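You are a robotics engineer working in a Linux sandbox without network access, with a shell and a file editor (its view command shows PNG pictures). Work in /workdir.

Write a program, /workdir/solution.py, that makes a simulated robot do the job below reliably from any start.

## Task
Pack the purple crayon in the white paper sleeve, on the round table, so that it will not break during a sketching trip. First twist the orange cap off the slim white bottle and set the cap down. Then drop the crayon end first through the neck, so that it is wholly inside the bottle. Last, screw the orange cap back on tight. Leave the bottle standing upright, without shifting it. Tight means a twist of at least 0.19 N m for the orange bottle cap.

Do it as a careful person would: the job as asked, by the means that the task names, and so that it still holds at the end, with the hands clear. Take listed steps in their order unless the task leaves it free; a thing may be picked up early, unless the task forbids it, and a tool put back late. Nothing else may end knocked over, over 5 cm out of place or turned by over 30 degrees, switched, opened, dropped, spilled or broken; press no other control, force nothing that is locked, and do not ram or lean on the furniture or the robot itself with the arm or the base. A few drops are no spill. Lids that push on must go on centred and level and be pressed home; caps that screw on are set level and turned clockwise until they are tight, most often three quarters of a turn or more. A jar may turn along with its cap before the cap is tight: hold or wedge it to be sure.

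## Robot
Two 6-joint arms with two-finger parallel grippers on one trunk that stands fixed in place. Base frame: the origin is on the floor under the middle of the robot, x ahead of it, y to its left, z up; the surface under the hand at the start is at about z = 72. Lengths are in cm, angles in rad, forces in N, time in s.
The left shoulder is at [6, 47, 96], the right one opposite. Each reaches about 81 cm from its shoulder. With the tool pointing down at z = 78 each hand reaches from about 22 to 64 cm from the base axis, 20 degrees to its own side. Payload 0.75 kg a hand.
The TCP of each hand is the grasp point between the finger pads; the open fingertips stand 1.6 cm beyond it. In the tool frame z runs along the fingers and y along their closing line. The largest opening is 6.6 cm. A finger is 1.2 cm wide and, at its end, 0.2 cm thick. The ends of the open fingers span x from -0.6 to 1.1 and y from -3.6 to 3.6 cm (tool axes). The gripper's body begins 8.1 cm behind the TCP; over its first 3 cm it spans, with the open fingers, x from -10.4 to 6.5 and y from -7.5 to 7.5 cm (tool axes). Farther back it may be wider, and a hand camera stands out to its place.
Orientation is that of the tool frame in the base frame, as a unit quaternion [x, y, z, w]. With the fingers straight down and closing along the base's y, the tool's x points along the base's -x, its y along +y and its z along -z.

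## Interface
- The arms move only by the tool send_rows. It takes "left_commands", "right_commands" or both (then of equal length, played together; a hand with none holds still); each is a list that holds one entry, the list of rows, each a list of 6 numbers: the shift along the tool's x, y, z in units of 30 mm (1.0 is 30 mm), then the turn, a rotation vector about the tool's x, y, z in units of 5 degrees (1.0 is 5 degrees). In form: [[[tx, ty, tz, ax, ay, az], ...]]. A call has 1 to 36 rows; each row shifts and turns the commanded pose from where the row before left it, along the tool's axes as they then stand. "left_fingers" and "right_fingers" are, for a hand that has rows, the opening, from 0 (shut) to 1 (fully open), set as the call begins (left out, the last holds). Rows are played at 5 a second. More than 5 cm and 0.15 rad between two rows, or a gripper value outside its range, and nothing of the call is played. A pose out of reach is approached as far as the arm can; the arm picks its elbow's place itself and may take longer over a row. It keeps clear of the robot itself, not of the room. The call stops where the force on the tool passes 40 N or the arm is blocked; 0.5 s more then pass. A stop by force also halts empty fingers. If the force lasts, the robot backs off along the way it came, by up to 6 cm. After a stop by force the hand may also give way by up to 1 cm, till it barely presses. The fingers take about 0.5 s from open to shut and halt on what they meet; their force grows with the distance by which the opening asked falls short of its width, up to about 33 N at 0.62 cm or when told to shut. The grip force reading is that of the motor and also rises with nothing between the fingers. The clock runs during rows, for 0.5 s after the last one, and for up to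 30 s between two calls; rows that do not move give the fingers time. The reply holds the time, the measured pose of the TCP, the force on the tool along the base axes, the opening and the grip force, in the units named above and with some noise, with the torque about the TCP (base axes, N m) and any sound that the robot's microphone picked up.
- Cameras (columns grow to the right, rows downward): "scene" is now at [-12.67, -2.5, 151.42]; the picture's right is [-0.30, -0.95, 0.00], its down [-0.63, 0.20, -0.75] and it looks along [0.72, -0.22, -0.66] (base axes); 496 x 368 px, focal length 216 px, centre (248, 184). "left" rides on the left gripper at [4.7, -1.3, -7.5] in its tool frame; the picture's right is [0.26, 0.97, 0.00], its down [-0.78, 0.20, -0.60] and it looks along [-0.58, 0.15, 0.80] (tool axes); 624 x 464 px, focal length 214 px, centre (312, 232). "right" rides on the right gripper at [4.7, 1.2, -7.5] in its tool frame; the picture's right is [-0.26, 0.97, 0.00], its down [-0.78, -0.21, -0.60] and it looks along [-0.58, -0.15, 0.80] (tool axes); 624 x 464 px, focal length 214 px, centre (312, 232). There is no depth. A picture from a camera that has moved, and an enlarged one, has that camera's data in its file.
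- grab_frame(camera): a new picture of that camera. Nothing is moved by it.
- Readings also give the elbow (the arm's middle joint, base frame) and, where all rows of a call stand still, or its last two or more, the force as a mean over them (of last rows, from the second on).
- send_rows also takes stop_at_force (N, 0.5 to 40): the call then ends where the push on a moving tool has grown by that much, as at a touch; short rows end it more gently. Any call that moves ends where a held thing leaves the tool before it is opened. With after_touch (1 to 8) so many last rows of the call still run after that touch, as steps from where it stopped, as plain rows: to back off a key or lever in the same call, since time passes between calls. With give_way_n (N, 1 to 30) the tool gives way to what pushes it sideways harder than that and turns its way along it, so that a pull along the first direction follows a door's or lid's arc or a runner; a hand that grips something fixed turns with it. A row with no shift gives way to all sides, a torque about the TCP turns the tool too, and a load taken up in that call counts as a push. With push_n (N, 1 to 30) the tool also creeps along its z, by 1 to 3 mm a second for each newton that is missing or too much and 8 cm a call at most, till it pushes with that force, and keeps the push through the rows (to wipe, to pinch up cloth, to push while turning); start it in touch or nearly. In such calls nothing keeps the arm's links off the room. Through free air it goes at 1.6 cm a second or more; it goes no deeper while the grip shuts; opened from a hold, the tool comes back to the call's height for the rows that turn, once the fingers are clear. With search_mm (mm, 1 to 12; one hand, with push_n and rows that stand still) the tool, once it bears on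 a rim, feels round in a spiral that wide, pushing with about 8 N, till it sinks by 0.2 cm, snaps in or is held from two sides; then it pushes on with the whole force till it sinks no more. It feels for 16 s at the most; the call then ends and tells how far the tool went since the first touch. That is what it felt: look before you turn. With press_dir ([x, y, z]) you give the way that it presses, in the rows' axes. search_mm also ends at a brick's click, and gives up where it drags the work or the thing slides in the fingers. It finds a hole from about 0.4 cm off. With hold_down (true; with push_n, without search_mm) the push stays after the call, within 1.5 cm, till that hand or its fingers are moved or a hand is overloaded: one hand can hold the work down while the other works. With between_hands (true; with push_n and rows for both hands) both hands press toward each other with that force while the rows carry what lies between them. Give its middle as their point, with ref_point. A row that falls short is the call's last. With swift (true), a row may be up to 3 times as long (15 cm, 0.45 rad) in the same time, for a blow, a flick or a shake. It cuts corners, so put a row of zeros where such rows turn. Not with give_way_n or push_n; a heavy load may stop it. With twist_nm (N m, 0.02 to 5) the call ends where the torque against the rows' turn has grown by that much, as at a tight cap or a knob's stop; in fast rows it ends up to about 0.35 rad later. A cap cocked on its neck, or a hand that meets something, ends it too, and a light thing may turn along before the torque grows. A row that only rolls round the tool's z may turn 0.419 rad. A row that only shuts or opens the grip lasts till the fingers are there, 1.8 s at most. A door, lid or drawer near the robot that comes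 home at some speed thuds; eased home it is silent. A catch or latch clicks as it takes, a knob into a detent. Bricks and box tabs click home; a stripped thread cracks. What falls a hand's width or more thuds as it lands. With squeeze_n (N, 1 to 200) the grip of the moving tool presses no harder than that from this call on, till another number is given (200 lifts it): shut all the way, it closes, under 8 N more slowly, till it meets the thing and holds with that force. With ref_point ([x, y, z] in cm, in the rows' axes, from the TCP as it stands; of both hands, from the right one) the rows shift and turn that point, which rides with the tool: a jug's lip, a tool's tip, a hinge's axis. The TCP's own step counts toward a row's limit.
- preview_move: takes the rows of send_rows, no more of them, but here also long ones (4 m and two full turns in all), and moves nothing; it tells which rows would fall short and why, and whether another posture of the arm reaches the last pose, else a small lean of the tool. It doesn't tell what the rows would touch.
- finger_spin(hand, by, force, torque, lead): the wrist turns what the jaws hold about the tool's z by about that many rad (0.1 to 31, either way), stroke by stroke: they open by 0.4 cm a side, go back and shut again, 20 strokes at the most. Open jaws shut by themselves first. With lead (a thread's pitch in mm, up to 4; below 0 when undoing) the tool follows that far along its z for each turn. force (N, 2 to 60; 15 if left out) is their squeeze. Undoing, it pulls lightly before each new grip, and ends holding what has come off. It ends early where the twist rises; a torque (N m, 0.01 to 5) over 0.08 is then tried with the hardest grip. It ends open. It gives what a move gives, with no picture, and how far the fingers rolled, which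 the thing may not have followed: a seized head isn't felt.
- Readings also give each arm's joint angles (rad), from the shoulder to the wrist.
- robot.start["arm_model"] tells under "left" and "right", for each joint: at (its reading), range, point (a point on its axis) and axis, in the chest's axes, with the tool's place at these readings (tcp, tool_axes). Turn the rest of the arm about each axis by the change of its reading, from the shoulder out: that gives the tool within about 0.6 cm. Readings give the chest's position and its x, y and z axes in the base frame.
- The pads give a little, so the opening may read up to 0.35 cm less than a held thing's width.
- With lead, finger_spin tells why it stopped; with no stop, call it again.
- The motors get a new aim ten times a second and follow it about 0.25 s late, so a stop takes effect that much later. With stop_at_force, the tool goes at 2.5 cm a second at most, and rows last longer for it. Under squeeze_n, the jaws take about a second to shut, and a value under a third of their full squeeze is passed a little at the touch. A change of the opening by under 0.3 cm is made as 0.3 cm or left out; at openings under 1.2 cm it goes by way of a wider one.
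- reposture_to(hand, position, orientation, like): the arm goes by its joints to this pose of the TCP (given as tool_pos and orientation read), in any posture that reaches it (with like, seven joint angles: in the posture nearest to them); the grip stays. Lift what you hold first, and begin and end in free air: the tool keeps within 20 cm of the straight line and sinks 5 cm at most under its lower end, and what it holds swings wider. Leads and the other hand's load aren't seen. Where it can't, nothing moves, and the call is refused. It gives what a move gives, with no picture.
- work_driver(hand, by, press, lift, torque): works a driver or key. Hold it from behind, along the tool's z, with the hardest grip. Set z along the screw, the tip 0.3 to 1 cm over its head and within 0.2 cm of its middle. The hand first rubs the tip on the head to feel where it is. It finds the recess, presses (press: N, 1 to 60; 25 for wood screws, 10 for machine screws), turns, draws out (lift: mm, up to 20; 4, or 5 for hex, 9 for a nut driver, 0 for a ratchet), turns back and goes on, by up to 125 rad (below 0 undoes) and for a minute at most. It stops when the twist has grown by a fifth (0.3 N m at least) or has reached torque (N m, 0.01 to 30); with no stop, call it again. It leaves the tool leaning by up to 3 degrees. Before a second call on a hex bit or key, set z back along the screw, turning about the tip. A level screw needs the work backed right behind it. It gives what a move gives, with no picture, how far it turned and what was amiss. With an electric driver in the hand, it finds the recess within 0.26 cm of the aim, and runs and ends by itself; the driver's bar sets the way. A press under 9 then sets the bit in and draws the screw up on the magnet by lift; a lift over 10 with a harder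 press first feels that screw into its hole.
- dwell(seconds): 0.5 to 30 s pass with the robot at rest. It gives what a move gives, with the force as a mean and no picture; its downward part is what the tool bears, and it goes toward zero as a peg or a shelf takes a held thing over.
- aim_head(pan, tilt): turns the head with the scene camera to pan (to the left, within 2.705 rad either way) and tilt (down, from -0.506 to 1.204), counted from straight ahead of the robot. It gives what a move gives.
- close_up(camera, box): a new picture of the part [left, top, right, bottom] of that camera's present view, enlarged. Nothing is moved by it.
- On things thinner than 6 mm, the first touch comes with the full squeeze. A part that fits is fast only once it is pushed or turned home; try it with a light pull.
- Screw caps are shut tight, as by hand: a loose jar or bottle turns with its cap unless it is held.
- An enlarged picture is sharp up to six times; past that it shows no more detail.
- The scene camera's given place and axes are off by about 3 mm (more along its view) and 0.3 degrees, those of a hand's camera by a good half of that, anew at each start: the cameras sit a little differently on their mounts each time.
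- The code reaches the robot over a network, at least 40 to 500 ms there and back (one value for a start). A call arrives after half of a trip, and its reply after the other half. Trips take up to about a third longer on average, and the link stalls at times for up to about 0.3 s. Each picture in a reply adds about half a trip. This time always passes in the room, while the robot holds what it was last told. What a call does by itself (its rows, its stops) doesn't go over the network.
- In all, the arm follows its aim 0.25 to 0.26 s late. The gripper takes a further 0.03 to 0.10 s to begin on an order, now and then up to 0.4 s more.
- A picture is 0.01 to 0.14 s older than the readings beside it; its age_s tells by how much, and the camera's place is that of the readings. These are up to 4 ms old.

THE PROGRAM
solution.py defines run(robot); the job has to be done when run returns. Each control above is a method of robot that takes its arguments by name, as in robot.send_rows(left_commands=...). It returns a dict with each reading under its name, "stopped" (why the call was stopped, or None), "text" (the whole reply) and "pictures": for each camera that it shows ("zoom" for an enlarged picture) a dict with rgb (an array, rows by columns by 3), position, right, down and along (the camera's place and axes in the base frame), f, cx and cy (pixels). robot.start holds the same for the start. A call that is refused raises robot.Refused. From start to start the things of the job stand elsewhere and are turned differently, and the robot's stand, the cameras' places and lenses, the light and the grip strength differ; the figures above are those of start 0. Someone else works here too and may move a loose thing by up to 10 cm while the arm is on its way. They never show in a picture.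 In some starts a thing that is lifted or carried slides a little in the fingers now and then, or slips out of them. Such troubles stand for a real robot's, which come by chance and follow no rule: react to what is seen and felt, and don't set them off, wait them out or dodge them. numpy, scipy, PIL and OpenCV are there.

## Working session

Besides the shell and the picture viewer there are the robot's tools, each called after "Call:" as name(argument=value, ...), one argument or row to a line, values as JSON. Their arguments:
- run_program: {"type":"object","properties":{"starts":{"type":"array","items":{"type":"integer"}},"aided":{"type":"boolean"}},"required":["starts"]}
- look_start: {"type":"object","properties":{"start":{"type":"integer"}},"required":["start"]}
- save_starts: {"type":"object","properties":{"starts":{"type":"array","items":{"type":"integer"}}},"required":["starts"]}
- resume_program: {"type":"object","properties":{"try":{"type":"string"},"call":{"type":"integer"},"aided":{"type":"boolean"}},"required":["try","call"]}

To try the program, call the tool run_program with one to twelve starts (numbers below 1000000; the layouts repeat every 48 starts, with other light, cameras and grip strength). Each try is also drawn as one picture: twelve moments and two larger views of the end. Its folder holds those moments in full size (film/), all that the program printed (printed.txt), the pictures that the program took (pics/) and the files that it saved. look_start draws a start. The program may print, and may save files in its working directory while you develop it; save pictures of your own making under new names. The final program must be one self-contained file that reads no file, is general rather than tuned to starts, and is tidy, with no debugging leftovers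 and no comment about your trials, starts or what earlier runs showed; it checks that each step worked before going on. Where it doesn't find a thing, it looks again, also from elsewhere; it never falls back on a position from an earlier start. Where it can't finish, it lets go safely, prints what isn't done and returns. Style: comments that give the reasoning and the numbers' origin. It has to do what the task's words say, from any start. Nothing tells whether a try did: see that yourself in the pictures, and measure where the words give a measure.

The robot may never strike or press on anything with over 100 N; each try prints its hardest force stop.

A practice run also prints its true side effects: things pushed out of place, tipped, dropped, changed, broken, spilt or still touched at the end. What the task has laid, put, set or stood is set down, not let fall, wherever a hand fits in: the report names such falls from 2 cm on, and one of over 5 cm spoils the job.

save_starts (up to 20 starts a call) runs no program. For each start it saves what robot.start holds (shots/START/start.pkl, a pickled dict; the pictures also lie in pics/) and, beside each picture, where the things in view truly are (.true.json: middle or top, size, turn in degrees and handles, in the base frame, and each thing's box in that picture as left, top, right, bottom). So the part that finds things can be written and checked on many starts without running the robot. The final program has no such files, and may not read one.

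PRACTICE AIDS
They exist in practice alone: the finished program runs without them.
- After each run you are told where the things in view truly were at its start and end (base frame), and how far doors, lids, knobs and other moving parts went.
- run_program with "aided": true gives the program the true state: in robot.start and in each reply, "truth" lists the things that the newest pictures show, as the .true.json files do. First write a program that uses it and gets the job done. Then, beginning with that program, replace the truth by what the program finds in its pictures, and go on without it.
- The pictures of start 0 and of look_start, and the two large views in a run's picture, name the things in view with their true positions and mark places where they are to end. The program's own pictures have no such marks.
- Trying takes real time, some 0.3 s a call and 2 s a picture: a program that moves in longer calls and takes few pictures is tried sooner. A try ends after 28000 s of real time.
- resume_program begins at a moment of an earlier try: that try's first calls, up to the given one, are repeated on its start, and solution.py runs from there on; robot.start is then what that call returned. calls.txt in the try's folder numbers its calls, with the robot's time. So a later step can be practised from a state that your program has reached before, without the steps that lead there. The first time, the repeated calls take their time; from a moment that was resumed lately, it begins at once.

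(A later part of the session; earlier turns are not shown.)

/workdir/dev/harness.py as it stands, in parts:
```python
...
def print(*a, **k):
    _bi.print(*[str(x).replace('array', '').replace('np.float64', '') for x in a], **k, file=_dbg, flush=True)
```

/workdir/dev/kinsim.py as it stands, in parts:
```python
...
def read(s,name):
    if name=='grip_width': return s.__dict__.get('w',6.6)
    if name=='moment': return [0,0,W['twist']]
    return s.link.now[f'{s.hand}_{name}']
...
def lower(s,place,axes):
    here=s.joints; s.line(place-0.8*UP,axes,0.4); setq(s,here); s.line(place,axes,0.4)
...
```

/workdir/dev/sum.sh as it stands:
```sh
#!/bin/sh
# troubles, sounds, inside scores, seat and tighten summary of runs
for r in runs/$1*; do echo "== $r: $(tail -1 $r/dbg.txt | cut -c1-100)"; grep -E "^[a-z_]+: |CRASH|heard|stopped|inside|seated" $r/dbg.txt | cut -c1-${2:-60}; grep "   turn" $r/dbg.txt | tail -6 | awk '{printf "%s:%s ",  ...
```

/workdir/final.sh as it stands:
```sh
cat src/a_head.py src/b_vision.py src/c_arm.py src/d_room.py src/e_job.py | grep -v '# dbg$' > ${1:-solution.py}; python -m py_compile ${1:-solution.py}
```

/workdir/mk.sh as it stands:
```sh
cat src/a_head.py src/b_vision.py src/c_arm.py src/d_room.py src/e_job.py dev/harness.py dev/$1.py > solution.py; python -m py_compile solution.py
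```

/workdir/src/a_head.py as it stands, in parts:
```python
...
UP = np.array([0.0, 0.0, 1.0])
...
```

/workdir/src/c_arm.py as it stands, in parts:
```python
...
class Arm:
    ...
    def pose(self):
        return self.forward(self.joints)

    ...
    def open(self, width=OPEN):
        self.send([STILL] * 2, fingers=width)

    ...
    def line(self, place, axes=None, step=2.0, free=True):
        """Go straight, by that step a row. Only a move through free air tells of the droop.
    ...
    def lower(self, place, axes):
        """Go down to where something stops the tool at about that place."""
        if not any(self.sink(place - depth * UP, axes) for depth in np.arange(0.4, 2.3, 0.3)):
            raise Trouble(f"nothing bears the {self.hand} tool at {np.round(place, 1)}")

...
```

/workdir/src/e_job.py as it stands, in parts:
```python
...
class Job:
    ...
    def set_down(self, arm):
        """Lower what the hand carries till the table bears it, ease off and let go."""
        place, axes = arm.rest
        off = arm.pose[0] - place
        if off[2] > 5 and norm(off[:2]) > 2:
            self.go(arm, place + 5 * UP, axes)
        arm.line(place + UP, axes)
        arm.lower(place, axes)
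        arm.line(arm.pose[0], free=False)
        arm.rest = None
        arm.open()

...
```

```bash
cd /workdir && cat > dev/an97.py <<'E'
"""contact height relative to the expected rest for each lower()"""
import glob,re,ast,numpy as np
np.set_printoptions(suppress=True, precision=2, linewidth=220)
out={}; free=[]
for d in sorted(glob.glob('/workdir/runs/0[5-8]*/dbg.txt')):
    L=open(d).read().split('\n'); i=0
    while i<len(L):
        if L[i].startswith('    sink'):
            seq=[]
            while i<len(L) and (L[i].startswith('    sink') or 'heard' in L[i]):
                m=re.match(r'    sink \[(.*?)\] \[(.*?)\]',L[i])
                if m: seq.append((float(m[1].split()[2]),float(m[2].split(',')[2])))
                i+=1
            nxt=' '.join(L[i:i+3])
            kind='seat' if 'seated' in L[i] else 'crayon' if ' crayon ' in L[i] else 'carry' if 'carried' in nxt else 'dip' if 'watch' in L[i] or 'dipped' in nxt else 'cap'
            depth=0.4+0.3*(len(seq)-1)
            out.setdefault(kind,[]).append((seq[-1][0]-depth,len(seq),seq[-1][1],seq[0][0],seq[0][1]))
        else: i+=1
for k,v in out.items():
    v=np.array(v)
    print(k,len(v)); 
    for j,n in enumerate(['contact above expected','steps','last F','first resid','first F']):
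        print('   ',n,np.percentile(v[:,j],[0,1,5,25,50,75,95,99,100]))
E
python dev/an97.py; grep -l "passed its limit" runs/0[5-8]*/dbg.txt | head -30; ls -d runs/0[5-8]* | wc -l
```

```text
cap 123
    contact above expected [-0.6  -0.53 -0.39 -0.17  0.11  0.31  0.67  0.92  1.07]
    steps [1. 1. 1. 1. 2. 3. 3. 4. 4.]
    last F [ 0.8   1.12  3.63  5.7   7.4  10.   14.88 24.64 26.2 ]
    first resid [-0.15 -0.02  0.06  0.28  0.53  0.71  1.07  1.32  1.47]
    first F [-4.   -2.29 -0.4   1.4   4.6   8.05 14.88 24.64 26.2 ]
crayon 124
    contact above expected [-0.64 -0.55 -0.46 -0.28 -0.18 -0.07  0.18  0.31  0.35]
    steps [1. 1. 2. 2. 3. 3. 4. 4. 4.]
    last F [ 1.8   2.12  2.75  4.47  5.55  7.3  10.47 14.89 15.7 ]
    first resid [0.   0.02 0.06 0.16 0.26 0.36 0.58 0.71 0.75]
    first F [-3.2  -2.19 -1.28 -0.2   1.45  2.8   4.88  6.45 11.1 ]
dip 120
    contact above expected [-0.83 -0.79 -0.75 -0.58 -0.47 -0.35 -0.19 -0.01  0.24]
    steps [1. 1. 1. 1. 1. 1. 1. 1. 1.]
    last F [-7.1  -6.86 -4.9  -2.1  -0.8   0.    1.    1.48  2.4 ]
    first resid [-0.43 -0.39 -0.35 -0.18 -0.07  0.05  0.21  0.39  0.64]
    first F [-7.1  -6.86 -4.9  -2.1  -0.8   0.    1.    1.48  2.4 ]
seat 121
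    contact above expected [-1.06 -1.05 -0.99 -0.92 -0.86 -0.81 -0.75 -0.25 -0.07]
    steps [2. 3. 4. 4. 4. 4. 4. 4. 4.]
    last F [-5.2  -4.02 -2.5   1.3   3.5   6.7   8.9  10.   11.  ]
    first resid [-0.47 -0.34 -0.2  -0.07  0.    0.06  0.16  0.36  0.57]
    first F [-5.6  -5.34 -4.1  -2.8  -1.6   0.7   2.2   3.02  4.2 ]
carry 210
    contact above expected [-0.39 -0.32 -0.26 -0.14 -0.05  0.    0.24  1.51  1.88]
    steps [1.   1.   1.45 2.   3.   3.   3.   3.91 4.  ]
    last F [-0.4  -0.1   0.45  1.8   3.3   4.9   7.1  10.82 13.2 ]
    first resid [0.08 0.12 0.18 0.27 0.37 0.41 0.65 1.91 2.28]
    first F [-5.5  -4.9  -3.51 -1.    0.45  1.48  4.36  9.65 11.7 ]
runs/065_start171/dbg.txt
runs/083_start143/dbg.txt
144
```

```bash
cd /workdir && python - <<'E'
p='src/e_job.py'
s=open(p).read()
old="""        arm.line(place + UP, axes)
        arm.lower(place, axes)
        arm.line(arm.pose[0], free=False)
"""
new="""        arm.line(place + 1.6 * UP, axes)
        arm.lower(place + 0.6 * UP, axes)   # far from where the arm learnt its errors, the table may come 1 cm early
        arm.line(arm.pose[0], free=False)
"""
assert old in s
open(p,'w').write(s.replace(old,new))
p='src/c_arm.py'
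s=open(p).read()
old="for depth in np.arange(0.4, 2.3, 0.3)):"
assert old in s
open(p,'w').write(s.replace(old,"for depth in np.arange(0.4, 2.9, 0.3)):"))
E
sh mk.sh full; cat src/a_head.py src/b_vision.py src/d_room.py
```

```text
"""Pack the purple crayon in the slim white bottle: cap off, crayon in, cap on tight.

One hand holds the bottle from the side while the other turns the cap from above, with its last
joint alone. Both hands have to reach the bottle for that, since it turns along unless it is held.
Where they do not, the bottle is carried to the nearest place where they do, and put back last.

The arms are soft and their readings are off by degrees, while the cap has only 0.2 cm of play on
the neck. So each arm first learns its errors by looking at the bottle, its commands allow for sag
and friction, and every close fit is measured with a hand's camera. Bottle, cap and crayon are
round about one axis, so one outline fit finds them all.

Each step begins by clearing the hands and looking anew; one that goes wrong is simply begun again.
Lengths are in cm, forces in N, torques in N m, angles in rad unless they are said to be degrees.
"""
from collections import namedtuple
from functools import cache
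from itertools import product

import cv2
import numpy as np
from scipy.optimize import least_squares
from scipy.spatial import cKDTree
from scipy.spatial.distance import cdist
from scipy.spatial.transform import Rotation

norm = np.linalg.norm
UP = np.array([0.0, 0.0, 1.0])
TABLE = 72.0   # the table's height, from the task
PLATFORM = (18, 82)   # x and z of the front edge of the robot's own platform, measured in pictures

# The things' profiles as (length along the axis, radius), measured in enlarged pictures.
BODY = np.array([(0, 1.35), (0.15, 1.5), (12.2, 1.5), (13.2, 1.1)])
NECK = np.array([(13.2, 1.1), (15.0, 1.1)])
CAP = np.array([(0, 1.55), (2.3, 1.55), (2.4, 1.45)])
BUTT = np.array([(0, 0.4), (0.5, 0.4)])
SLEEVE = np.array([(0.5, 0.425), (7.45, 0.425)])
POINT = np.array([(7.45, 0.4), (7.8, 0.4), (9.2, 0.16)])
CAP_SEAT, RIM = 13.4, 15.0   # the tight cap's lower edge and the neck's rim, over the bottle's foot
BOTTLE_WIDTH, CAP_WIDTH = 3.0, 3.1
CRAYON_LENGTH, CRAYON_RADIUS = 9.2, 0.42


# ---------------------------------------------------------------- geometry

def unit(v):
    return np.asarray(v, float) / norm(v)


def turn(rotvec):
    return cv2.Rodrigues(np.asarray(rotvec, float))[0]


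def rotvec(matrix):
    return Rotation.from_matrix(matrix).as_rotvec()


def about_z(a):
    return np.array([[np.cos(a), -np.sin(a), 0], [np.sin(a), np.cos(a), 0], [0, 0, 1]])


def about_y(a):
    return np.array([[np.cos(a), 0, np.sin(a)], [0, 1, 0], [-np.sin(a), 0, np.cos(a)]])


def frame(z, x):
    """Axes (as columns) with z as given and x as near to the given one as can be."""
    z = unit(z)
    x = unit(x - z * np.dot(x, z))
    return np.column_stack([x, np.cross(z, x), z])


def square_to(axis):
    """Two unit vectors square to the axis and to each other."""
    return frame(axis, np.eye(3)[np.argmin(np.abs(axis))]).T[:2]


def bend(a, b):
    """The smallest rotation that takes direction a to direction b."""
    cross = np.cross(unit(a), unit(b))
    return turn(cross / max(norm(cross), 1e-9) * np.arctan2(norm(cross), unit(a) @ unit(b)))


def degrees_between(a, b):
    return np.degrees(np.arccos(np.clip(unit(a) @ unit(b), -1, 1)))


def around(middle, radius, step):
    """A square grid of places on the table."""
    grid = np.mgrid[-radius:radius:step, -radius:radius:step].reshape(2, -1).T
    return np.insert(middle[:2] + grid, 2, TABLE, axis=1)


def rings(base, axis, profile, count=72):
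    """Points on the surface that a profile sweeps about its axis."""
    phi = np.arange(count) * 2 * np.pi / count
    circle = np.column_stack([np.cos(phi), np.sin(phi)]) @ square_to(axis)
    return np.vstack([base + s * axis + r * circle for s, r in profile])


def bottle_points(foot):
    return rings(foot, UP, [(0, 1.5), (16, 1.5)], 8)


def crayon_ends(base, axis):
    return base + np.outer([0, CRAYON_LENGTH], axis)


def crayon_middle(crayon):
    return crayon.base + crayon.axis * CRAYON_LENGTH / 2


# ---------------------------------------------------------------- pictures

# A fitted pose; for each part, the share of its outline that lies on an edge; the pose's covariance.
Seen = namedtuple("Seen", "base axis share doubt")


class View:
    """A picture with its pinhole camera."""

    def __init__(self, picture):
        self.rgb = np.asarray(picture["rgb"], np.float32)
        self.eye = np.asarray(picture["position"], float)
        self.axes = np.array([picture["right"], picture["down"], picture["along"]], float)
        self.f = picture["f"]
        self.centre = np.array([picture["cx"], picture["cy"]]) - 0.5   # pixel centres are whole numbers
        self.size = np.array(self.rgb.shape[1::-1])
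        self.given = None   # of a hand's camera: the joints, and its place and axes before any correction

    def pixel(self, points):
        local = (np.asarray(points) - self.eye) @ self.axes.T
        return self.centre + self.f * local[..., :2] / np.maximum(local[..., 2:], 0.5)

    def ray(self, uv):
        flat = (np.asarray(uv) - self.centre) / self.f
        return np.concatenate([flat, np.ones_like(flat[..., :1])], -1) @ self.axes

    def meet(self, points, place, normal=UP):
        """Where the lines of sight through these points meet the plane through that place."""
        sight = points - self.eye
        return self.eye + sight * ((place - self.eye) @ normal / (sight @ normal))[..., None]

    def between(self, points, count=120):
        """Places along the way from each of these points to the camera."""
        return points[:, None] + np.linspace(0, 1, count)[:, None] * (self.eye - points)[:, None]

    def scale(self, point):
        """Pixels per cm at that point."""
        return self.f / max((point - self.eye) @ self.axes[2], 0.5)

    def holds(self, uv, margin=0):
        return np.all((uv >= margin) & (uv <= self.size - 1 - margin), -1)

    def sample(self, uv, image=None):
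        image = self.rgb if image is None else image
        count = uv.size // 2
        sheet = np.resize(np.float32(uv), (count // 1024 + 1, 1024, 2))   # remap takes neither long nor empty maps
        out = cv2.remap(image, sheet, None, cv2.INTER_LINEAR, borderMode=cv2.BORDER_REPLICATE)
        return out.reshape(-1, *image.shape[2:])[:count].reshape(uv.shape[:-1] + image.shape[2:])


# Colours are ratios of channels, so that sun and shade look alike; the added numbers tame the grain
# in the dark. Each is high on its thing and low on the blue cloth.

def pale(rgb):
    r, g, b = np.moveaxis(rgb, -1, 0)
    return np.minimum((r + 8) / (0.6 * g + 0.4 * b + 8), 1.1)


def orange(rgb):
    r, g, b = np.moveaxis(rgb, -1, 0)
    return np.clip((np.minimum(r, 2.0 * g) - b) / (r + 25), 0, 0.7)


def purple(rgb):
    r, g, b = np.moveaxis(rgb, -1, 0)
    return np.clip(np.minimum(r - 0.9 * g, b - np.maximum(g, 0.6 * r)) / (g + 30), -0.1, 0.3)


# A thing is a list of parts (profile, colour); the part that tells it from others comes first.
CAPPED = [(CAP + [CAP_SEAT, 0], orange), (BODY, pale)]
UNCAPPED = [(BODY, pale), (NECK, pale)]
LOOSE_CAP = [(CAP, orange)]
CRAYON = [(POINT, purple), (SLEEVE, pale), (BUTT, purple)]


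def outline(view, base, axis, parts, hidden):
    """Points on the visible outline, 5 pixels apart: places, outward normals in the picture, part numbers.

    hidden(view, points), if given, tells which points something else covers.
    """
    found = []
    for number, (profile, _) in enumerate(parts):
        points = rings(base, axis, profile)
        hull = cv2.convexHull(view.pixel(points).astype(np.float32), returnPoints=False)[:, 0]
        points = points[np.append(hull, hull[0])]
        side = np.diff(view.pixel(points), axis=0)
        length = np.maximum(norm(side, axis=1), 1e-6)
        ends = np.append(0, np.cumsum(length))
        at = np.linspace(0, ends[-1], min(int(ends[-1] / 5) + 1, 400), endpoint=False)
        i = np.searchsorted(ends, at, side="right") - 1
        share = (at - ends[i]) / length[i]
        depth = np.maximum((points - view.eye) @ view.axes[2], 0.5)
        share = share * depth[i] / (share * depth[i] + (1 - share) * depth[i + 1])   # undo the perspective
        place = points[i] + share[:, None] * (points[i + 1] - points[i])
        normal = np.column_stack([side[i, 1], -side[i, 0]]) / length[i, None]
        seen = view.holds(view.pixel(place), 4)
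        if hidden is not None:
            seen &= ~hidden(view, place)
        # the thing's other parts cover a point where its line of sight passes through them
        sight = view.between(place, 150) - base
        height = sight @ axis
        radius = norm(sight - height[..., None] * axis, axis=-1)
        for other, (shape, _) in enumerate(parts):
            if other != number:
                seen &= ~np.any(radius < np.interp(height, *shape.T, left=-1, right=-1) + 0.04, 1)
        found.append((place[seen], normal[seen], np.full(seen.sum(), number)))
    return [np.concatenate(column) for column in zip(*found)]


def find_edges(view, uv, normal, look, reach):
    """Along each normal: how far out the thing's colour ends, how clear that edge is, the colour inside it."""
    steps = np.arange(-int(reach) - 5, int(reach) + 6)
    tangent = normal[:, ::-1] * [-1, 1]
    strip = np.mean([view.sample(uv[:, None] + steps[:, None] * normal[:, None] + k * tangent[:, None])
                     for k in (-1.5, -0.5, 0.5, 1.5)], 0)
    inner = (strip[:, 2:-8] + strip[:, 3:-7]) / 2   # 2 to 3 pixels to either side, clear of the edge's blur
    outer = (strip[:, 7:-3] + strip[:, 8:-2]) / 2
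    contrast = look(inner) - look(outer)
    if look is pale:
        # against the fingers or burnt-out cloth, white stands out by its brightness alone
        step = np.abs(np.log((inner.mean(-1) + 8) / (outer.mean(-1) + 8)))
        contrast = np.maximum(contrast, np.minimum(0.25 * step, 0.13) * (pale(inner) > 0.92))
    slope = norm(strip[:, 6:-4] - strip[:, 4:-6], axis=-1)
    rows = np.arange(len(uv))
    score = np.maximum(contrast, 0) * np.sqrt(slope)
    best = np.argmax(score * (1 - 0.3 * (steps[5:-5] / max(reach, 1)) ** 2), 1)   # of like edges, the nearer
    # to a fraction of a pixel: the middle of the step from the inner to the outer colour
    change = (inner - outer)[rows, best]
    near = strip[rows[:, None], best[:, None] + np.arange(2, 9)]
    fall = np.maximum(-np.diff(np.einsum("nkc,nc->nk", near, change), axis=1), 0) ** 2 + 1e-9
    offset = steps[5:-5][best] + fall @ np.arange(-2.5, 3) / fall.sum(1)
    return offset, contrast[rows, best], inner[rows, best]


def fit(view, base, axis, parts, reach=0.6, free=(2.0, 2.0, 0.1), hidden=None):
    """Refine a thing's pose on its outline; None if too little of that is in sight.

    reach is how far (cm) edges are sought at first; it shrinks from round to round. free is how
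    far the given pose may be wrong: sideways, in height and in direction.
    """
    base0, axis0 = base, axis
    prior = np.diag(1 / np.square([free[0], free[0], free[1], free[2], free[2]]))
    scale = view.scale(base + axis * np.mean([p[:, 0].mean() for p, _ in parts]))
    near = max(1.5, 0.08 * scale)   # pixels within which an edge fits; a glint on a rounded rim is 0.08 cm wide
    for reach in np.maximum(reach * scale * np.array([1, 0.7, 0.4, 0.2, 0.1, 0.05]), 3):
        place, normal, part = outline(view, base, axis, parts, hidden)
        if len(place) < 10:
            return None
        uv = view.pixel(place)
        offset, weight = np.zeros((2, len(place)))
        for number, (_, look) in enumerate(parts):
            mine = part == number
            if mine.any():
                offset[mine], contrast, colour = find_edges(view, uv[mine], normal[mine], look, reach)
                bright = (colour[:, 0] > 0.4 * np.median(colour[:, 0])) | (look is purple)   # not a black finger
                weight[mine] = np.clip((contrast - 0.03) / 0.12, 0, 1) * bright
        across = square_to(axis)
        moves = [np.broadcast_to(e, place.shape) for e in np.eye(3)]
        moves += [np.outer((place - base) @ axis, e) - np.outer((place - base) @ e, axis) for e in across]
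        jac = np.column_stack([np.sum((view.pixel(place + 1e-3 * m) - uv) * normal, 1) / 1e-3 for m in moves])
        back = np.append(base0 - base, across @ (axis0 - axis))
        step = np.zeros(5)
        # least squares, with an edge good to 2 pixels, and stray edges counting less and less
        for width in np.geomspace(reach, max(reach / 6, 0.7), 8):
            w = weight / (1 + ((offset - jac @ step) / width) ** 2) ** 2
            info = jac.T @ (w[:, None] * jac) / 4 + prior
            step = np.linalg.solve(info, jac.T @ (w * offset) / 4 + prior @ back)
        base, axis = base + step[:3], unit(axis + step[3:] @ across)
    good = (weight > 0.3) & (np.abs(offset - jac @ step) < near)
    share = np.array([good[part == k].mean() if np.any(part == k) else 0 for k in range(len(parts))])
    return Seen(base, axis, share, np.linalg.inv(info))


def snap(view, base, axis, parts, swing, hidden):
    """A first pose for the fit, where the camera may point wrong by that swing and be rolled by 0.1."""
    place, normal, part = outline(view, base, axis, parts, hidden)
    if len(place) < 10:
        return base, axis
    thin = slice(None, None, len(place) // 120 + 1)
    place, normal, part = place[thin], normal[thin], part[thin]
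    middle = place.mean(0)
    blur = max(1.5, 0.2 * min(p[:, 1].max() for p, _ in parts) * view.scale(middle))
    slopes = []
    for _, look in parts:
        smooth = cv2.GaussianBlur(look(view.rgb).astype(np.float32), (0, 0), blur)
        slopes.append(np.dstack(np.gradient(smooth)[::-1]) * blur * 2.5)   # so scaled, an edge reads its contrast
    along = unit(middle - view.eye)
    grid = np.arange(-swing, swing + 1e-6, max(blur / view.f, swing / 25))
    pairs = np.stack(np.meshgrid(grid, grid), -1).reshape(-1, 2)
    best = (-np.inf, None)
    for roll in np.linspace(-0.1, 0.1, 7):
        turns = Rotation.from_rotvec(pairs @ square_to(along) + roll * along).as_matrix()
        uv = view.pixel(view.eye + np.einsum("kij,nj->kni", turns, place - view.eye))
        score = np.zeros(len(turns))
        for number, slope in enumerate(slopes):
            mine = part == number
            if mine.any():
                edge = -np.sum(view.sample(uv[:, mine], slope) * normal[mine], -1)
                score += np.sum(np.clip(edge, -0.05, 0.2) * view.holds(uv[:, mine]), 1)
        score *= 1 - 0.1 * np.sum(pairs ** 2, 1) / swing ** 2
        if score.max() > best[0]:
            best = score.max(), turns[score.argmax()]
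    return view.eye + best[1] @ (base - view.eye), best[1] @ axis


def stripes(view, parts, bases, axes):
    """For many poses at once: how much more each part has its colour than what lies to both its sides."""
    side = np.cross(axes, bases - view.eye)
    side /= norm(side, axis=1, keepdims=True)
    scores = []
    for profile, look in parts:
        image = look(view.rgb).astype(np.float32)
        s = np.linspace(profile[0, 0] + 0.1, profile[-1, 0] - 0.1, 7)
        middle = bases[:, None] + s[:, None] * axes[:, None]
        out = np.interp(s, *profile.T)[:, None] * side[:, None]
        core = view.sample(view.pixel(middle), image)
        halves = [np.minimum(core, view.sample(view.pixel(middle + 0.5 * k * out), image))
                  - view.sample(view.pixel(middle + k * (1.2 * out + 0.35 * side[:, None])), image) for k in (-1, 1)]
        scores.append(np.clip(np.minimum(*halves), -0.1, 0.3).mean(1))
    return np.mean(scores, 0)


def search(view, parts, middle, radius, count):
    """The likeliest poses on the table round that place, 3 cm apart at least. The crayon lies, the rest stand."""
    lying = parts is CRAYON
    axes = [about_z(yaw)[:, 0] for yaw in np.radians(np.arange(0, 360, 3))] if lying else [UP]
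    found = []
    for profile, look in [part for part in parts if part[1] is parts[0][1]]:
        # only poses that put the part's middle on a pixel of its colour are tried
        along = profile[:, 0].mean()
        seeds = around(middle, radius, 0.25) + (CRAYON_RADIUS if lying else along) * UP
        seeds = seeds[view.holds(view.pixel(seeds))]
        column, row = view.pixel(seeds).round().astype(int).T
        seeds = seeds[look(view.rgb[row, column]) > (0.8 if look is pale else 0.12)]
        found += [np.hstack([seeds - along * axis, np.broadcast_to(axis, seeds.shape)]) for axis in axes]
    poses = np.vstack(found)
    if not len(poses):
        return []
    score = stripes(view, parts, poses[:, :3], poses[:, 3:])
    best = []
    while len(best) < count and score.max() > 0.05:
        pose = poses[score.argmax()]
        best.append((pose[:3], pose[3:]))
        score[norm(poses[:, :3] - pose[:3], axis=1) < 3] = 0
    return best


def locate(view, parts, middle, radius, rise=0.01, hidden=None):
    """The thing's pose on the table near that place, or None where no outline there bears it out.

    rise is how far the camera's height may be wrong.
    """
    lying = parts is CRAYON
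    fits = [fit(view, base, axis, parts, 0.4 if lying else 1.2, (1.5, rise, 0.1 if lying else 0.03), hidden)
            for base, axis in search(view, parts, middle, radius, 2)]
    seen = max(filter(None, fits), key=lambda seen: seen.share.mean(), default=None)
    print('    locate', len(parts), seen and (seen.base.round(2), seen.share.round(2)))  # dbg
    if seen is None:
        return None
    # the loose cap has only one part, and paint tubes share its colour: if it is sought far, more has to fit
    found = seen.share.mean() >= (0.72 if parts is LOOSE_CAP and radius > 3 else 0.55) and seen.share[0] >= 0.35
    if lying:
        butt, tip = view.meet(crayon_ends(seen.base, seen.axis), seen.base)   # it lies level
        seen = seen._replace(base=butt, axis=unit(tip - butt))
        # the sun may burn its ends out, so a sleeve that fits well will do; but that must be white, not red
        red, green, _ = np.median(view.sample(view.pixel(np.linspace(butt, tip, 20))), 0)
        found = (found or seen.share[1] >= 0.8) and green > 0.7 * red
    return seen if found else None


def locate_held(view, ends, pivot, hidden):
    """The hanging crayon's ends, as far as one picture tells; it may have slid, or swivelled about the pivot."""
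    axis = unit(ends[1] - ends[0])
    facing = frame(axis, pivot - view.eye)[:, 0]
    slide, aside, swivel = np.mgrid[-3:3.1:0.15, -1.2:1.3:0.12, -0.6:0.61:0.03].reshape(3, -1, 1)
    spins = Rotation.from_rotvec(swivel * facing)
    bases = pivot + spins.apply(ends[0] - pivot + slide * axis + aside * np.cross(axis, facing))
    axes = spins.apply(axis)
    change = norm(np.hstack([slide, 2 * aside, 5 * swivel]), axis=1)
    best = np.argmax(stripes(view, CRAYON, bases, axes) - 0.01 * change)   # of like poses, the least changed
    poses = (bases[best], axes[best]), (ends[0], axis)   # the old pose too, as white behind it misleads the stripes
    fits = [fit(view, *pose, CRAYON, 0.25, (0.3, 0.3, 0.05), hidden) for pose in poses]
    seen = max(filter(None, fits), key=lambda seen: seen.share.sum(), default=None)
    print('    held', np.hstack([slide, aside, swivel])[best].round(2), seen and seen.share.round(2))  # dbg
    if seen is None or seen.share.sum() < 1.0 and seen.share[1] < 0.55:
        return None
    # where neither end shows (one in the neck, one in a glare), nothing speaks for a slide
    back = (ends[0] - seen.base) @ seen.axis * (seen.share[::2].max() < 0.45)
    return crayon_ends(seen.base + back * seen.axis, seen.axis)


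def crayon_inside(view, foot):
    """Whether a look down the neck shows the crayon's upper end: a faint circle of its width in the dark."""
    top = foot + (CRAYON_LENGTH - 0.5) * UP
    shade = cv2.GaussianBlur(np.log(view.rgb.mean(2) + 8), (0, 0), 1.5)
    slope = np.dstack(np.gradient(shade)[::-1])
    grid = np.mgrid[-1.2:1.2:0.025, -1.2:1.2:0.025, 0:1].reshape(3, -1).T
    middles = view.pixel(top + grid[norm(grid, axis=1) < 1.2])
    phi = np.arange(48) * np.pi / 24
    outward = np.column_stack([np.cos(phi), np.sin(phi)])
    scores = []
    for radius in np.arange(0.36, 0.44, 0.02) * view.scale(top):
        edge = view.sample(middles[:, None] + radius * outward, slope)
        across, along = np.sum(edge * outward, -1), np.sum(edge * outward[:, ::-1] * [-1, 1], -1)
        scores.append(np.mean((np.abs(across) > 3 * np.abs(along)) & (np.abs(across) > 0.015), 1).max())
    print('    inside', np.round(scores, 2))  # dbg
    return max(scores) > 0.62   # grain and the neck's own, wider rings fit about half of such a circle at most


# ---------------------------------------------------------------- the table

def off_platform(points):
    """The least distance from these points to the robot's own platform, less the 1 cm that it refuses to enter."""
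    return norm(np.maximum(points[:, ::2] - PLATFORM, 0), axis=1).min() - 1


class Scene:
    """The head's camera. Its picture of the bottle fixes the frame that both arms are calibrated to."""

    MIDDLE = np.array([46.0, 0.0, TABLE])   # of the stretch of table that the arms reach

    def __init__(self, link):
        self.link = link
        self.whole = View(link.now["pictures"]["scene"])
        self.bare = self.solid = None
        self.centre = self.MIDDLE
        self.patch = self.whole.pixel(around(self.MIDDLE, 12, 1.0))   # pixels that show cloth for the most part
        # where even that is burnt out to white, the camera would find things that are not there
        self.dazzled = np.median(self.whole.sample(self.patch).min(1)) > 235

    def zoom(self, points, margin=0.02):
        return close_up(self.link, "scene", self.whole, np.asarray(points), margin)

    def find_near(self, parts, place, radius=11):
        """Look round that place; unless told otherwise, as far as someone may have moved the thing (10 cm)."""
        return None if self.dazzled else locate(self.zoom([place + 5 * UP]), parts, place, radius)

    def find(self, parts, last=None):
        """Look where the thing was last, then over the table's middle, its sides and its far part."""
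        seen = None if last is None else self.find_near(parts, last)
        if seen or self.dazzled:
            return seen
        for shift in [(0, 0, 0), (0, -35, 0), (0, 35, 0), (20, 0, 0)]:
            view = self.zoom(self.MIDDLE + shift + list(product((-22, 22), (-34, 34), (0, 8))), 0)
            for base, axis in search(view, parts, self.MIDDLE, 50, 3):
                seen = self.find_near(parts, base + (parts is CRAYON) * axis * CRAYON_LENGTH / 2, 7)
                if seen:
                    return seen
        return None

    def survey(self, known):
        """Map the bare cloth, and the room that things other than the known ones (point sets) may fill."""
        view = self.whole = View(self.link("grab_frame", camera="scene")["pictures"]["scene"])
        rgb = cv2.GaussianBlur(view.rgb, (0, 0), 0.8)
        # the cloth has 0.65 to 0.8 as much red as green, by the camera's cast; in the sun it burns out to white
        red = (rgb[..., 0] + 8) / (rgb[..., 1] + 8)
        usual = min(np.median(view.sample(self.patch, red)), 0.8)
        cloth = np.uint8(red < np.interp(rgb[..., 1], (170, 245), (1.18 * usual, 1.02)))
        # the robot's own grey platform may look as blue
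        platform = view.pixel([(x, y, PLATFORM[1]) for x, y in product((-15, PLATFORM[0] + 1), (-65, 65))])
        cv2.fillConvexPoly(cloth, cv2.convexHull(np.int32(platform)), 0)
        patches = cv2.morphologyEx(cloth, cv2.MORPH_OPEN, np.ones((3, 3)))
        _, labels, _, centres = cv2.connectedComponentsWithStats(patches)
        table = 1 + np.bincount(labels[view.size[1] // 3:].ravel())[1:].argmax()   # the largest patch near by
        top = cv2.fillConvexPoly(0 * cloth, cv2.convexHull(cv2.findNonZero(np.uint8(labels == table))), 1)
        top &= np.maximum.accumulate(labels[::-1] == table)[::-1]   # with no cloth in front of it, it is the floor
        self.bare = cv2.distanceTransform(top & cloth, cv2.DIST_L2, 5)
        self.centre = view.meet(view.eye + view.ray(centres[table]), TABLE * UP)
        for points in known:
            hull = cv2.convexHull(np.int32(view.pixel(points).round()))
            cv2.polylines(cv2.fillConvexPoly(cloth, hull, 1), [hull], True, 1, 6)
        _, labels, sizes, _ = cv2.connectedComponentsWithStats(1 - cloth)
        cloth |= sizes[labels, cv2.CC_STAT_AREA] < 25   # glints
        # a thing may stand wherever the cloth is hidden, and be as tall as no cloth shows behind it;
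        # the table's ragged hem is left out, and nothing on it is taller than the brushes (27 cm)
        cells = around(self.MIDDLE, 65, 1.0)
        cells = cells[view.sample(view.pixel(cells), cv2.erode(top, np.ones((27, 27)))) > 0]
        columns = cells[:, None] + np.arange(28)[:, None] * UP
        filled = np.cumprod(view.sample(view.pixel(columns), np.float32(cloth)) < 0.5, 1) > 0
        self.solid = cKDTree(columns[filled & filled[:, 4:5]])   # what is under 4 cm passes below the hand's body

    def room_at(self, places):
        """How far the cloth is bare round these places on the table."""
        uv = self.whole.pixel(places)
        return self.whole.sample(uv, self.bare) / self.whole.scale(self.MIDDLE) * self.whole.holds(uv)

    def gap(self, points):
        """The least distance from these points to the platform and the other things on the table, up to 5 cm."""
        things = 5.0 if self.solid is None else self.solid.query(points, distance_upper_bound=5)[0].min()
        return min(things, off_platform(points), 5.0)
```

Call:
run_program(
  starts=[143,136,137,138],
  aided=true,
)

```text
start 143: the program ran to its end; ended at 319 s after 245 calls; force stops 0; side effects: none; picture: runs/084_start143/film.png
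truly, at the start (base frame, cm): empty varnish bottle middle [35.3, -22.6, 79.5], turned 114.0 degrees; crayon middle [50.3, 12.0, 72.4], turned -126.0 degrees; orange bottle cap middle [35.3, -22.6, 86.6], turned 114.0 degrees; narrow white paintbrush middle [62.2, 11.1, 79.2], turned -157.0 degrees; black round paintbrush middle [67.0, 8.5, 84.4], turned -153.0 degrees
truly, at the end (base frame, cm): empty varnish bottle middle [35.5, -22.6, 79.5], turned 121.0 degrees; crayon middle [35.5, -22.9, 77.0], turned -59.0 degrees; orange bottle cap middle [35.5, -22.6, 86.6], turned -133.0 degrees; white bottle cap middle [30.0, -40.0, 73.1], turned -135.0 degrees; water tub middle [39.7, -59.0, 78.2], turned -153.0 degrees; paint tube middle [54.6, -48.5, 72.7], turned 130.0 degrees

start 136: the program ran to its end; ended at 350 s after 273 calls; force stops 0; side effects: none; picture: runs/084_start136/film.png
truly, at the start (base frame, cm): empty varnish bottle middle [43.9, -17.6, 79.5], turned -129.0 degrees; crayon middle [40.0, -1.3, 72.4], turned 51.0 degrees; orange bottle cap middle [43.9, -17.6, 86.6], turned -129.0 degrees; narrow white paintbrush middle [62.2, 11.1, 79.2], turned -157.0 degrees; black round paintbrush middle [67.0, 8.5, 84.4], turned -153.0 degrees; white bottle cap middle [30.0, -40.0, 73.1], turned -135.0 degrees
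truly, at the end (base frame, cm): empty varnish bottle middle [44.0, -17.5, 79.5], turned -127.0 degrees; crayon middle [43.9, -17.8, 77.0], turned 89.0 degrees; white bottle cap middle [30.0, -40.0, 73.1], turned -135.0 degrees; orange bottle cap middle [44.0, -17.5, 86.6], turned -20.0 degrees; water tub middle [39.8, -59.0, 78.2], turned -153.0 degrees; paint tube middle [54.6, -48.5, 72.7], turned 130.0 degrees
truly, parts that move: charcoal box tray slides from 0 (shut) to 82 (open) mm: 0 at the start, 0 to 0 on the way, 0 at the end

start 137: the program ran to its end; ended at 316 s after 247 calls; force stops 0; side effects: none; picture: runs/084_start137/film.png
truly, at the start (base frame, cm): empty varnish bottle middle [37.4, -21.0, 79.5], turned 56.0 degrees; crayon middle [36.7, -4.3, 72.4], turned -100.0 degrees; orange bottle cap middle [37.4, -21.0, 86.6], turned 56.0 degrees; white bottle cap middle [33.5, -43.6, 73.1], turned -135.0 degrees; water tub middle [43.3, -62.5, 78.2], turned -153.0 degrees
truly, at the end (base frame, cm): empty varnish bottle middle [37.7, -20.9, 79.5], turned 40.0 degrees; crayon middle [37.4, -20.9, 77.0], turned 5.0 degrees; orange bottle cap middle [37.7, -20.9, 86.6], turned 159.0 degrees; white bottle cap middle [33.5, -43.6, 73.1], turned -135.0 degrees; water tub middle [43.3, -62.5, 78.2], turned -153.0 degrees
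truly, parts that move: charcoal box tray slides from 0 (shut) to 82 (open) mm: 0 at the start, 0 to 0 on the way, 0 at the end

start 138: the program ran to its end; ended at 381 s after 250 calls; force stops 0; side effects: none; picture: runs/084_start138/film.png
truly, at the start (base frame, cm): empty varnish bottle middle [49.6, -18.0, 79.5], turned 128.0 degrees; crayon middle [44.4, 5.9, 72.4], turned -4.0 degrees; orange bottle cap middle [49.6, -18.0, 86.6], turned 128.0 degrees; narrow white paintbrush middle [62.2, 11.1, 79.2], turned -157.0 degrees; white bottle cap middle [30.0, -40.0, 73.1], turned -135.0 degrees; black round paintbrush middle [67.0, 8.5, 84.4], turned -153.0 degrees
truly, at the end (base frame, cm): empty varnish bottle middle [49.7, -17.9, 79.5], turned 132.0 degrees; crayon middle [49.6, -17.9, 77.0], turned 40.0 degrees; white bottle cap middle [30.0, -40.0, 73.1], turned -135.0 degrees; water tub middle [39.7, -59.0, 78.2], turned -153.0 degrees; orange bottle cap middle [49.7, -17.9, 86.6], turned -125.0 degrees; paint tube middle [54.6, -48.5, 72.7], turned 130.0 degrees
truly, parts that move: charcoal box tray slides from 0 (shut) to 82 (open) mm: 0 at the start, 0 to 0 on the way, 0 at the end
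```

```bash
cd /workdir && sh dev/sum.sh 084 90 | grep -vE "heard: thud|seated|inside" | cut -c1-200; sh final.sh; wc solution.py; awk 'length>120' solution.py; grep -nE "dbg|truth|pickle|open\(.*['\"]|import (os|sys|time)|state\(|tr\(" solution.py; python -m pyflakes solution.py 2>&1 | head; grep -nE "#.*(start [0-9]|trial|run [0-9]|earlier run|tries)" solution.py; cp solution.py old/solution_final2.py; rm -rf old/src_final2; cp -r src old/src_final2; md5sum solution.py; cat dev/check.py
```

```text
== runs/084_start136: Done.
pack: the crayon is not where it was
4.14:0.02 4.44:0.26 4.52:0.34 4.60:0.32 4.68:0.29 4.76:0.44 
== runs/084_start137: Done.
3.60:-0.01 3.90:0.05 4.20:0.06 4.50:0.27 4.58:0.40 4.66:0.45 
== runs/084_start138: Done.
3.90:0.13 4.20:0.08 4.50:0.31 4.58:0.35 4.66:0.39 4.74:0.46 
== runs/084_start143: Done.
3.16:-0.02 3.46:0.03 3.76:-0.01 4.06:0.09 4.36:0.04 4.66:0.48 
 1649 11393 85581 solution.py
453:            reply = getattr(self.robot, name)(**arguments)
python3.13: No module named pyflakes
386e3cd696c03ccfa531d4f4d4e8593b  solution.py
import sys, glob, json, os, cv2, numpy as np
cols=[]
for d in sorted(glob.glob(f'/workdir/runs/{sys.argv[1]}*')):
    js=sorted(glob.glob(d+'/pics/*_zoom.json'),key=lambda p:int(os.path.basename(p).split('_')[0]))
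    info=[(p,json.load(open(p))) for p in js]
    down=[p for p,j in info if j['along'][2]<-0.8 and 100<j['position'][2]<106 and j['f']>1200]
    last=js[-1]
    ims=[]
    for p,frac in ((down[-1] if down else last,0.75),(last,1.0)):
        im=cv2.imread(p[:-5]+'.png'); h,w=im.shape[:2]; s=int(h*frac)
        im=im[(h-s)//2:(h+s)//2,(w-s)//2:(w+s)//2]
        im=cv2.resize(im,(210,210),interpolation=cv2.INTER_AREA)
        if frac<1: im=np.uint8(255*(im/255.)**0.6)
        ims.append(im)
    c=np.vstack(ims); cv2.putText(c,d.split('start')[-1],(4,20),0,0.7,(0,0,255),2); cols.append(c)
cv2.imwrite('/workdir/m.png',np.hstack(cols))
```

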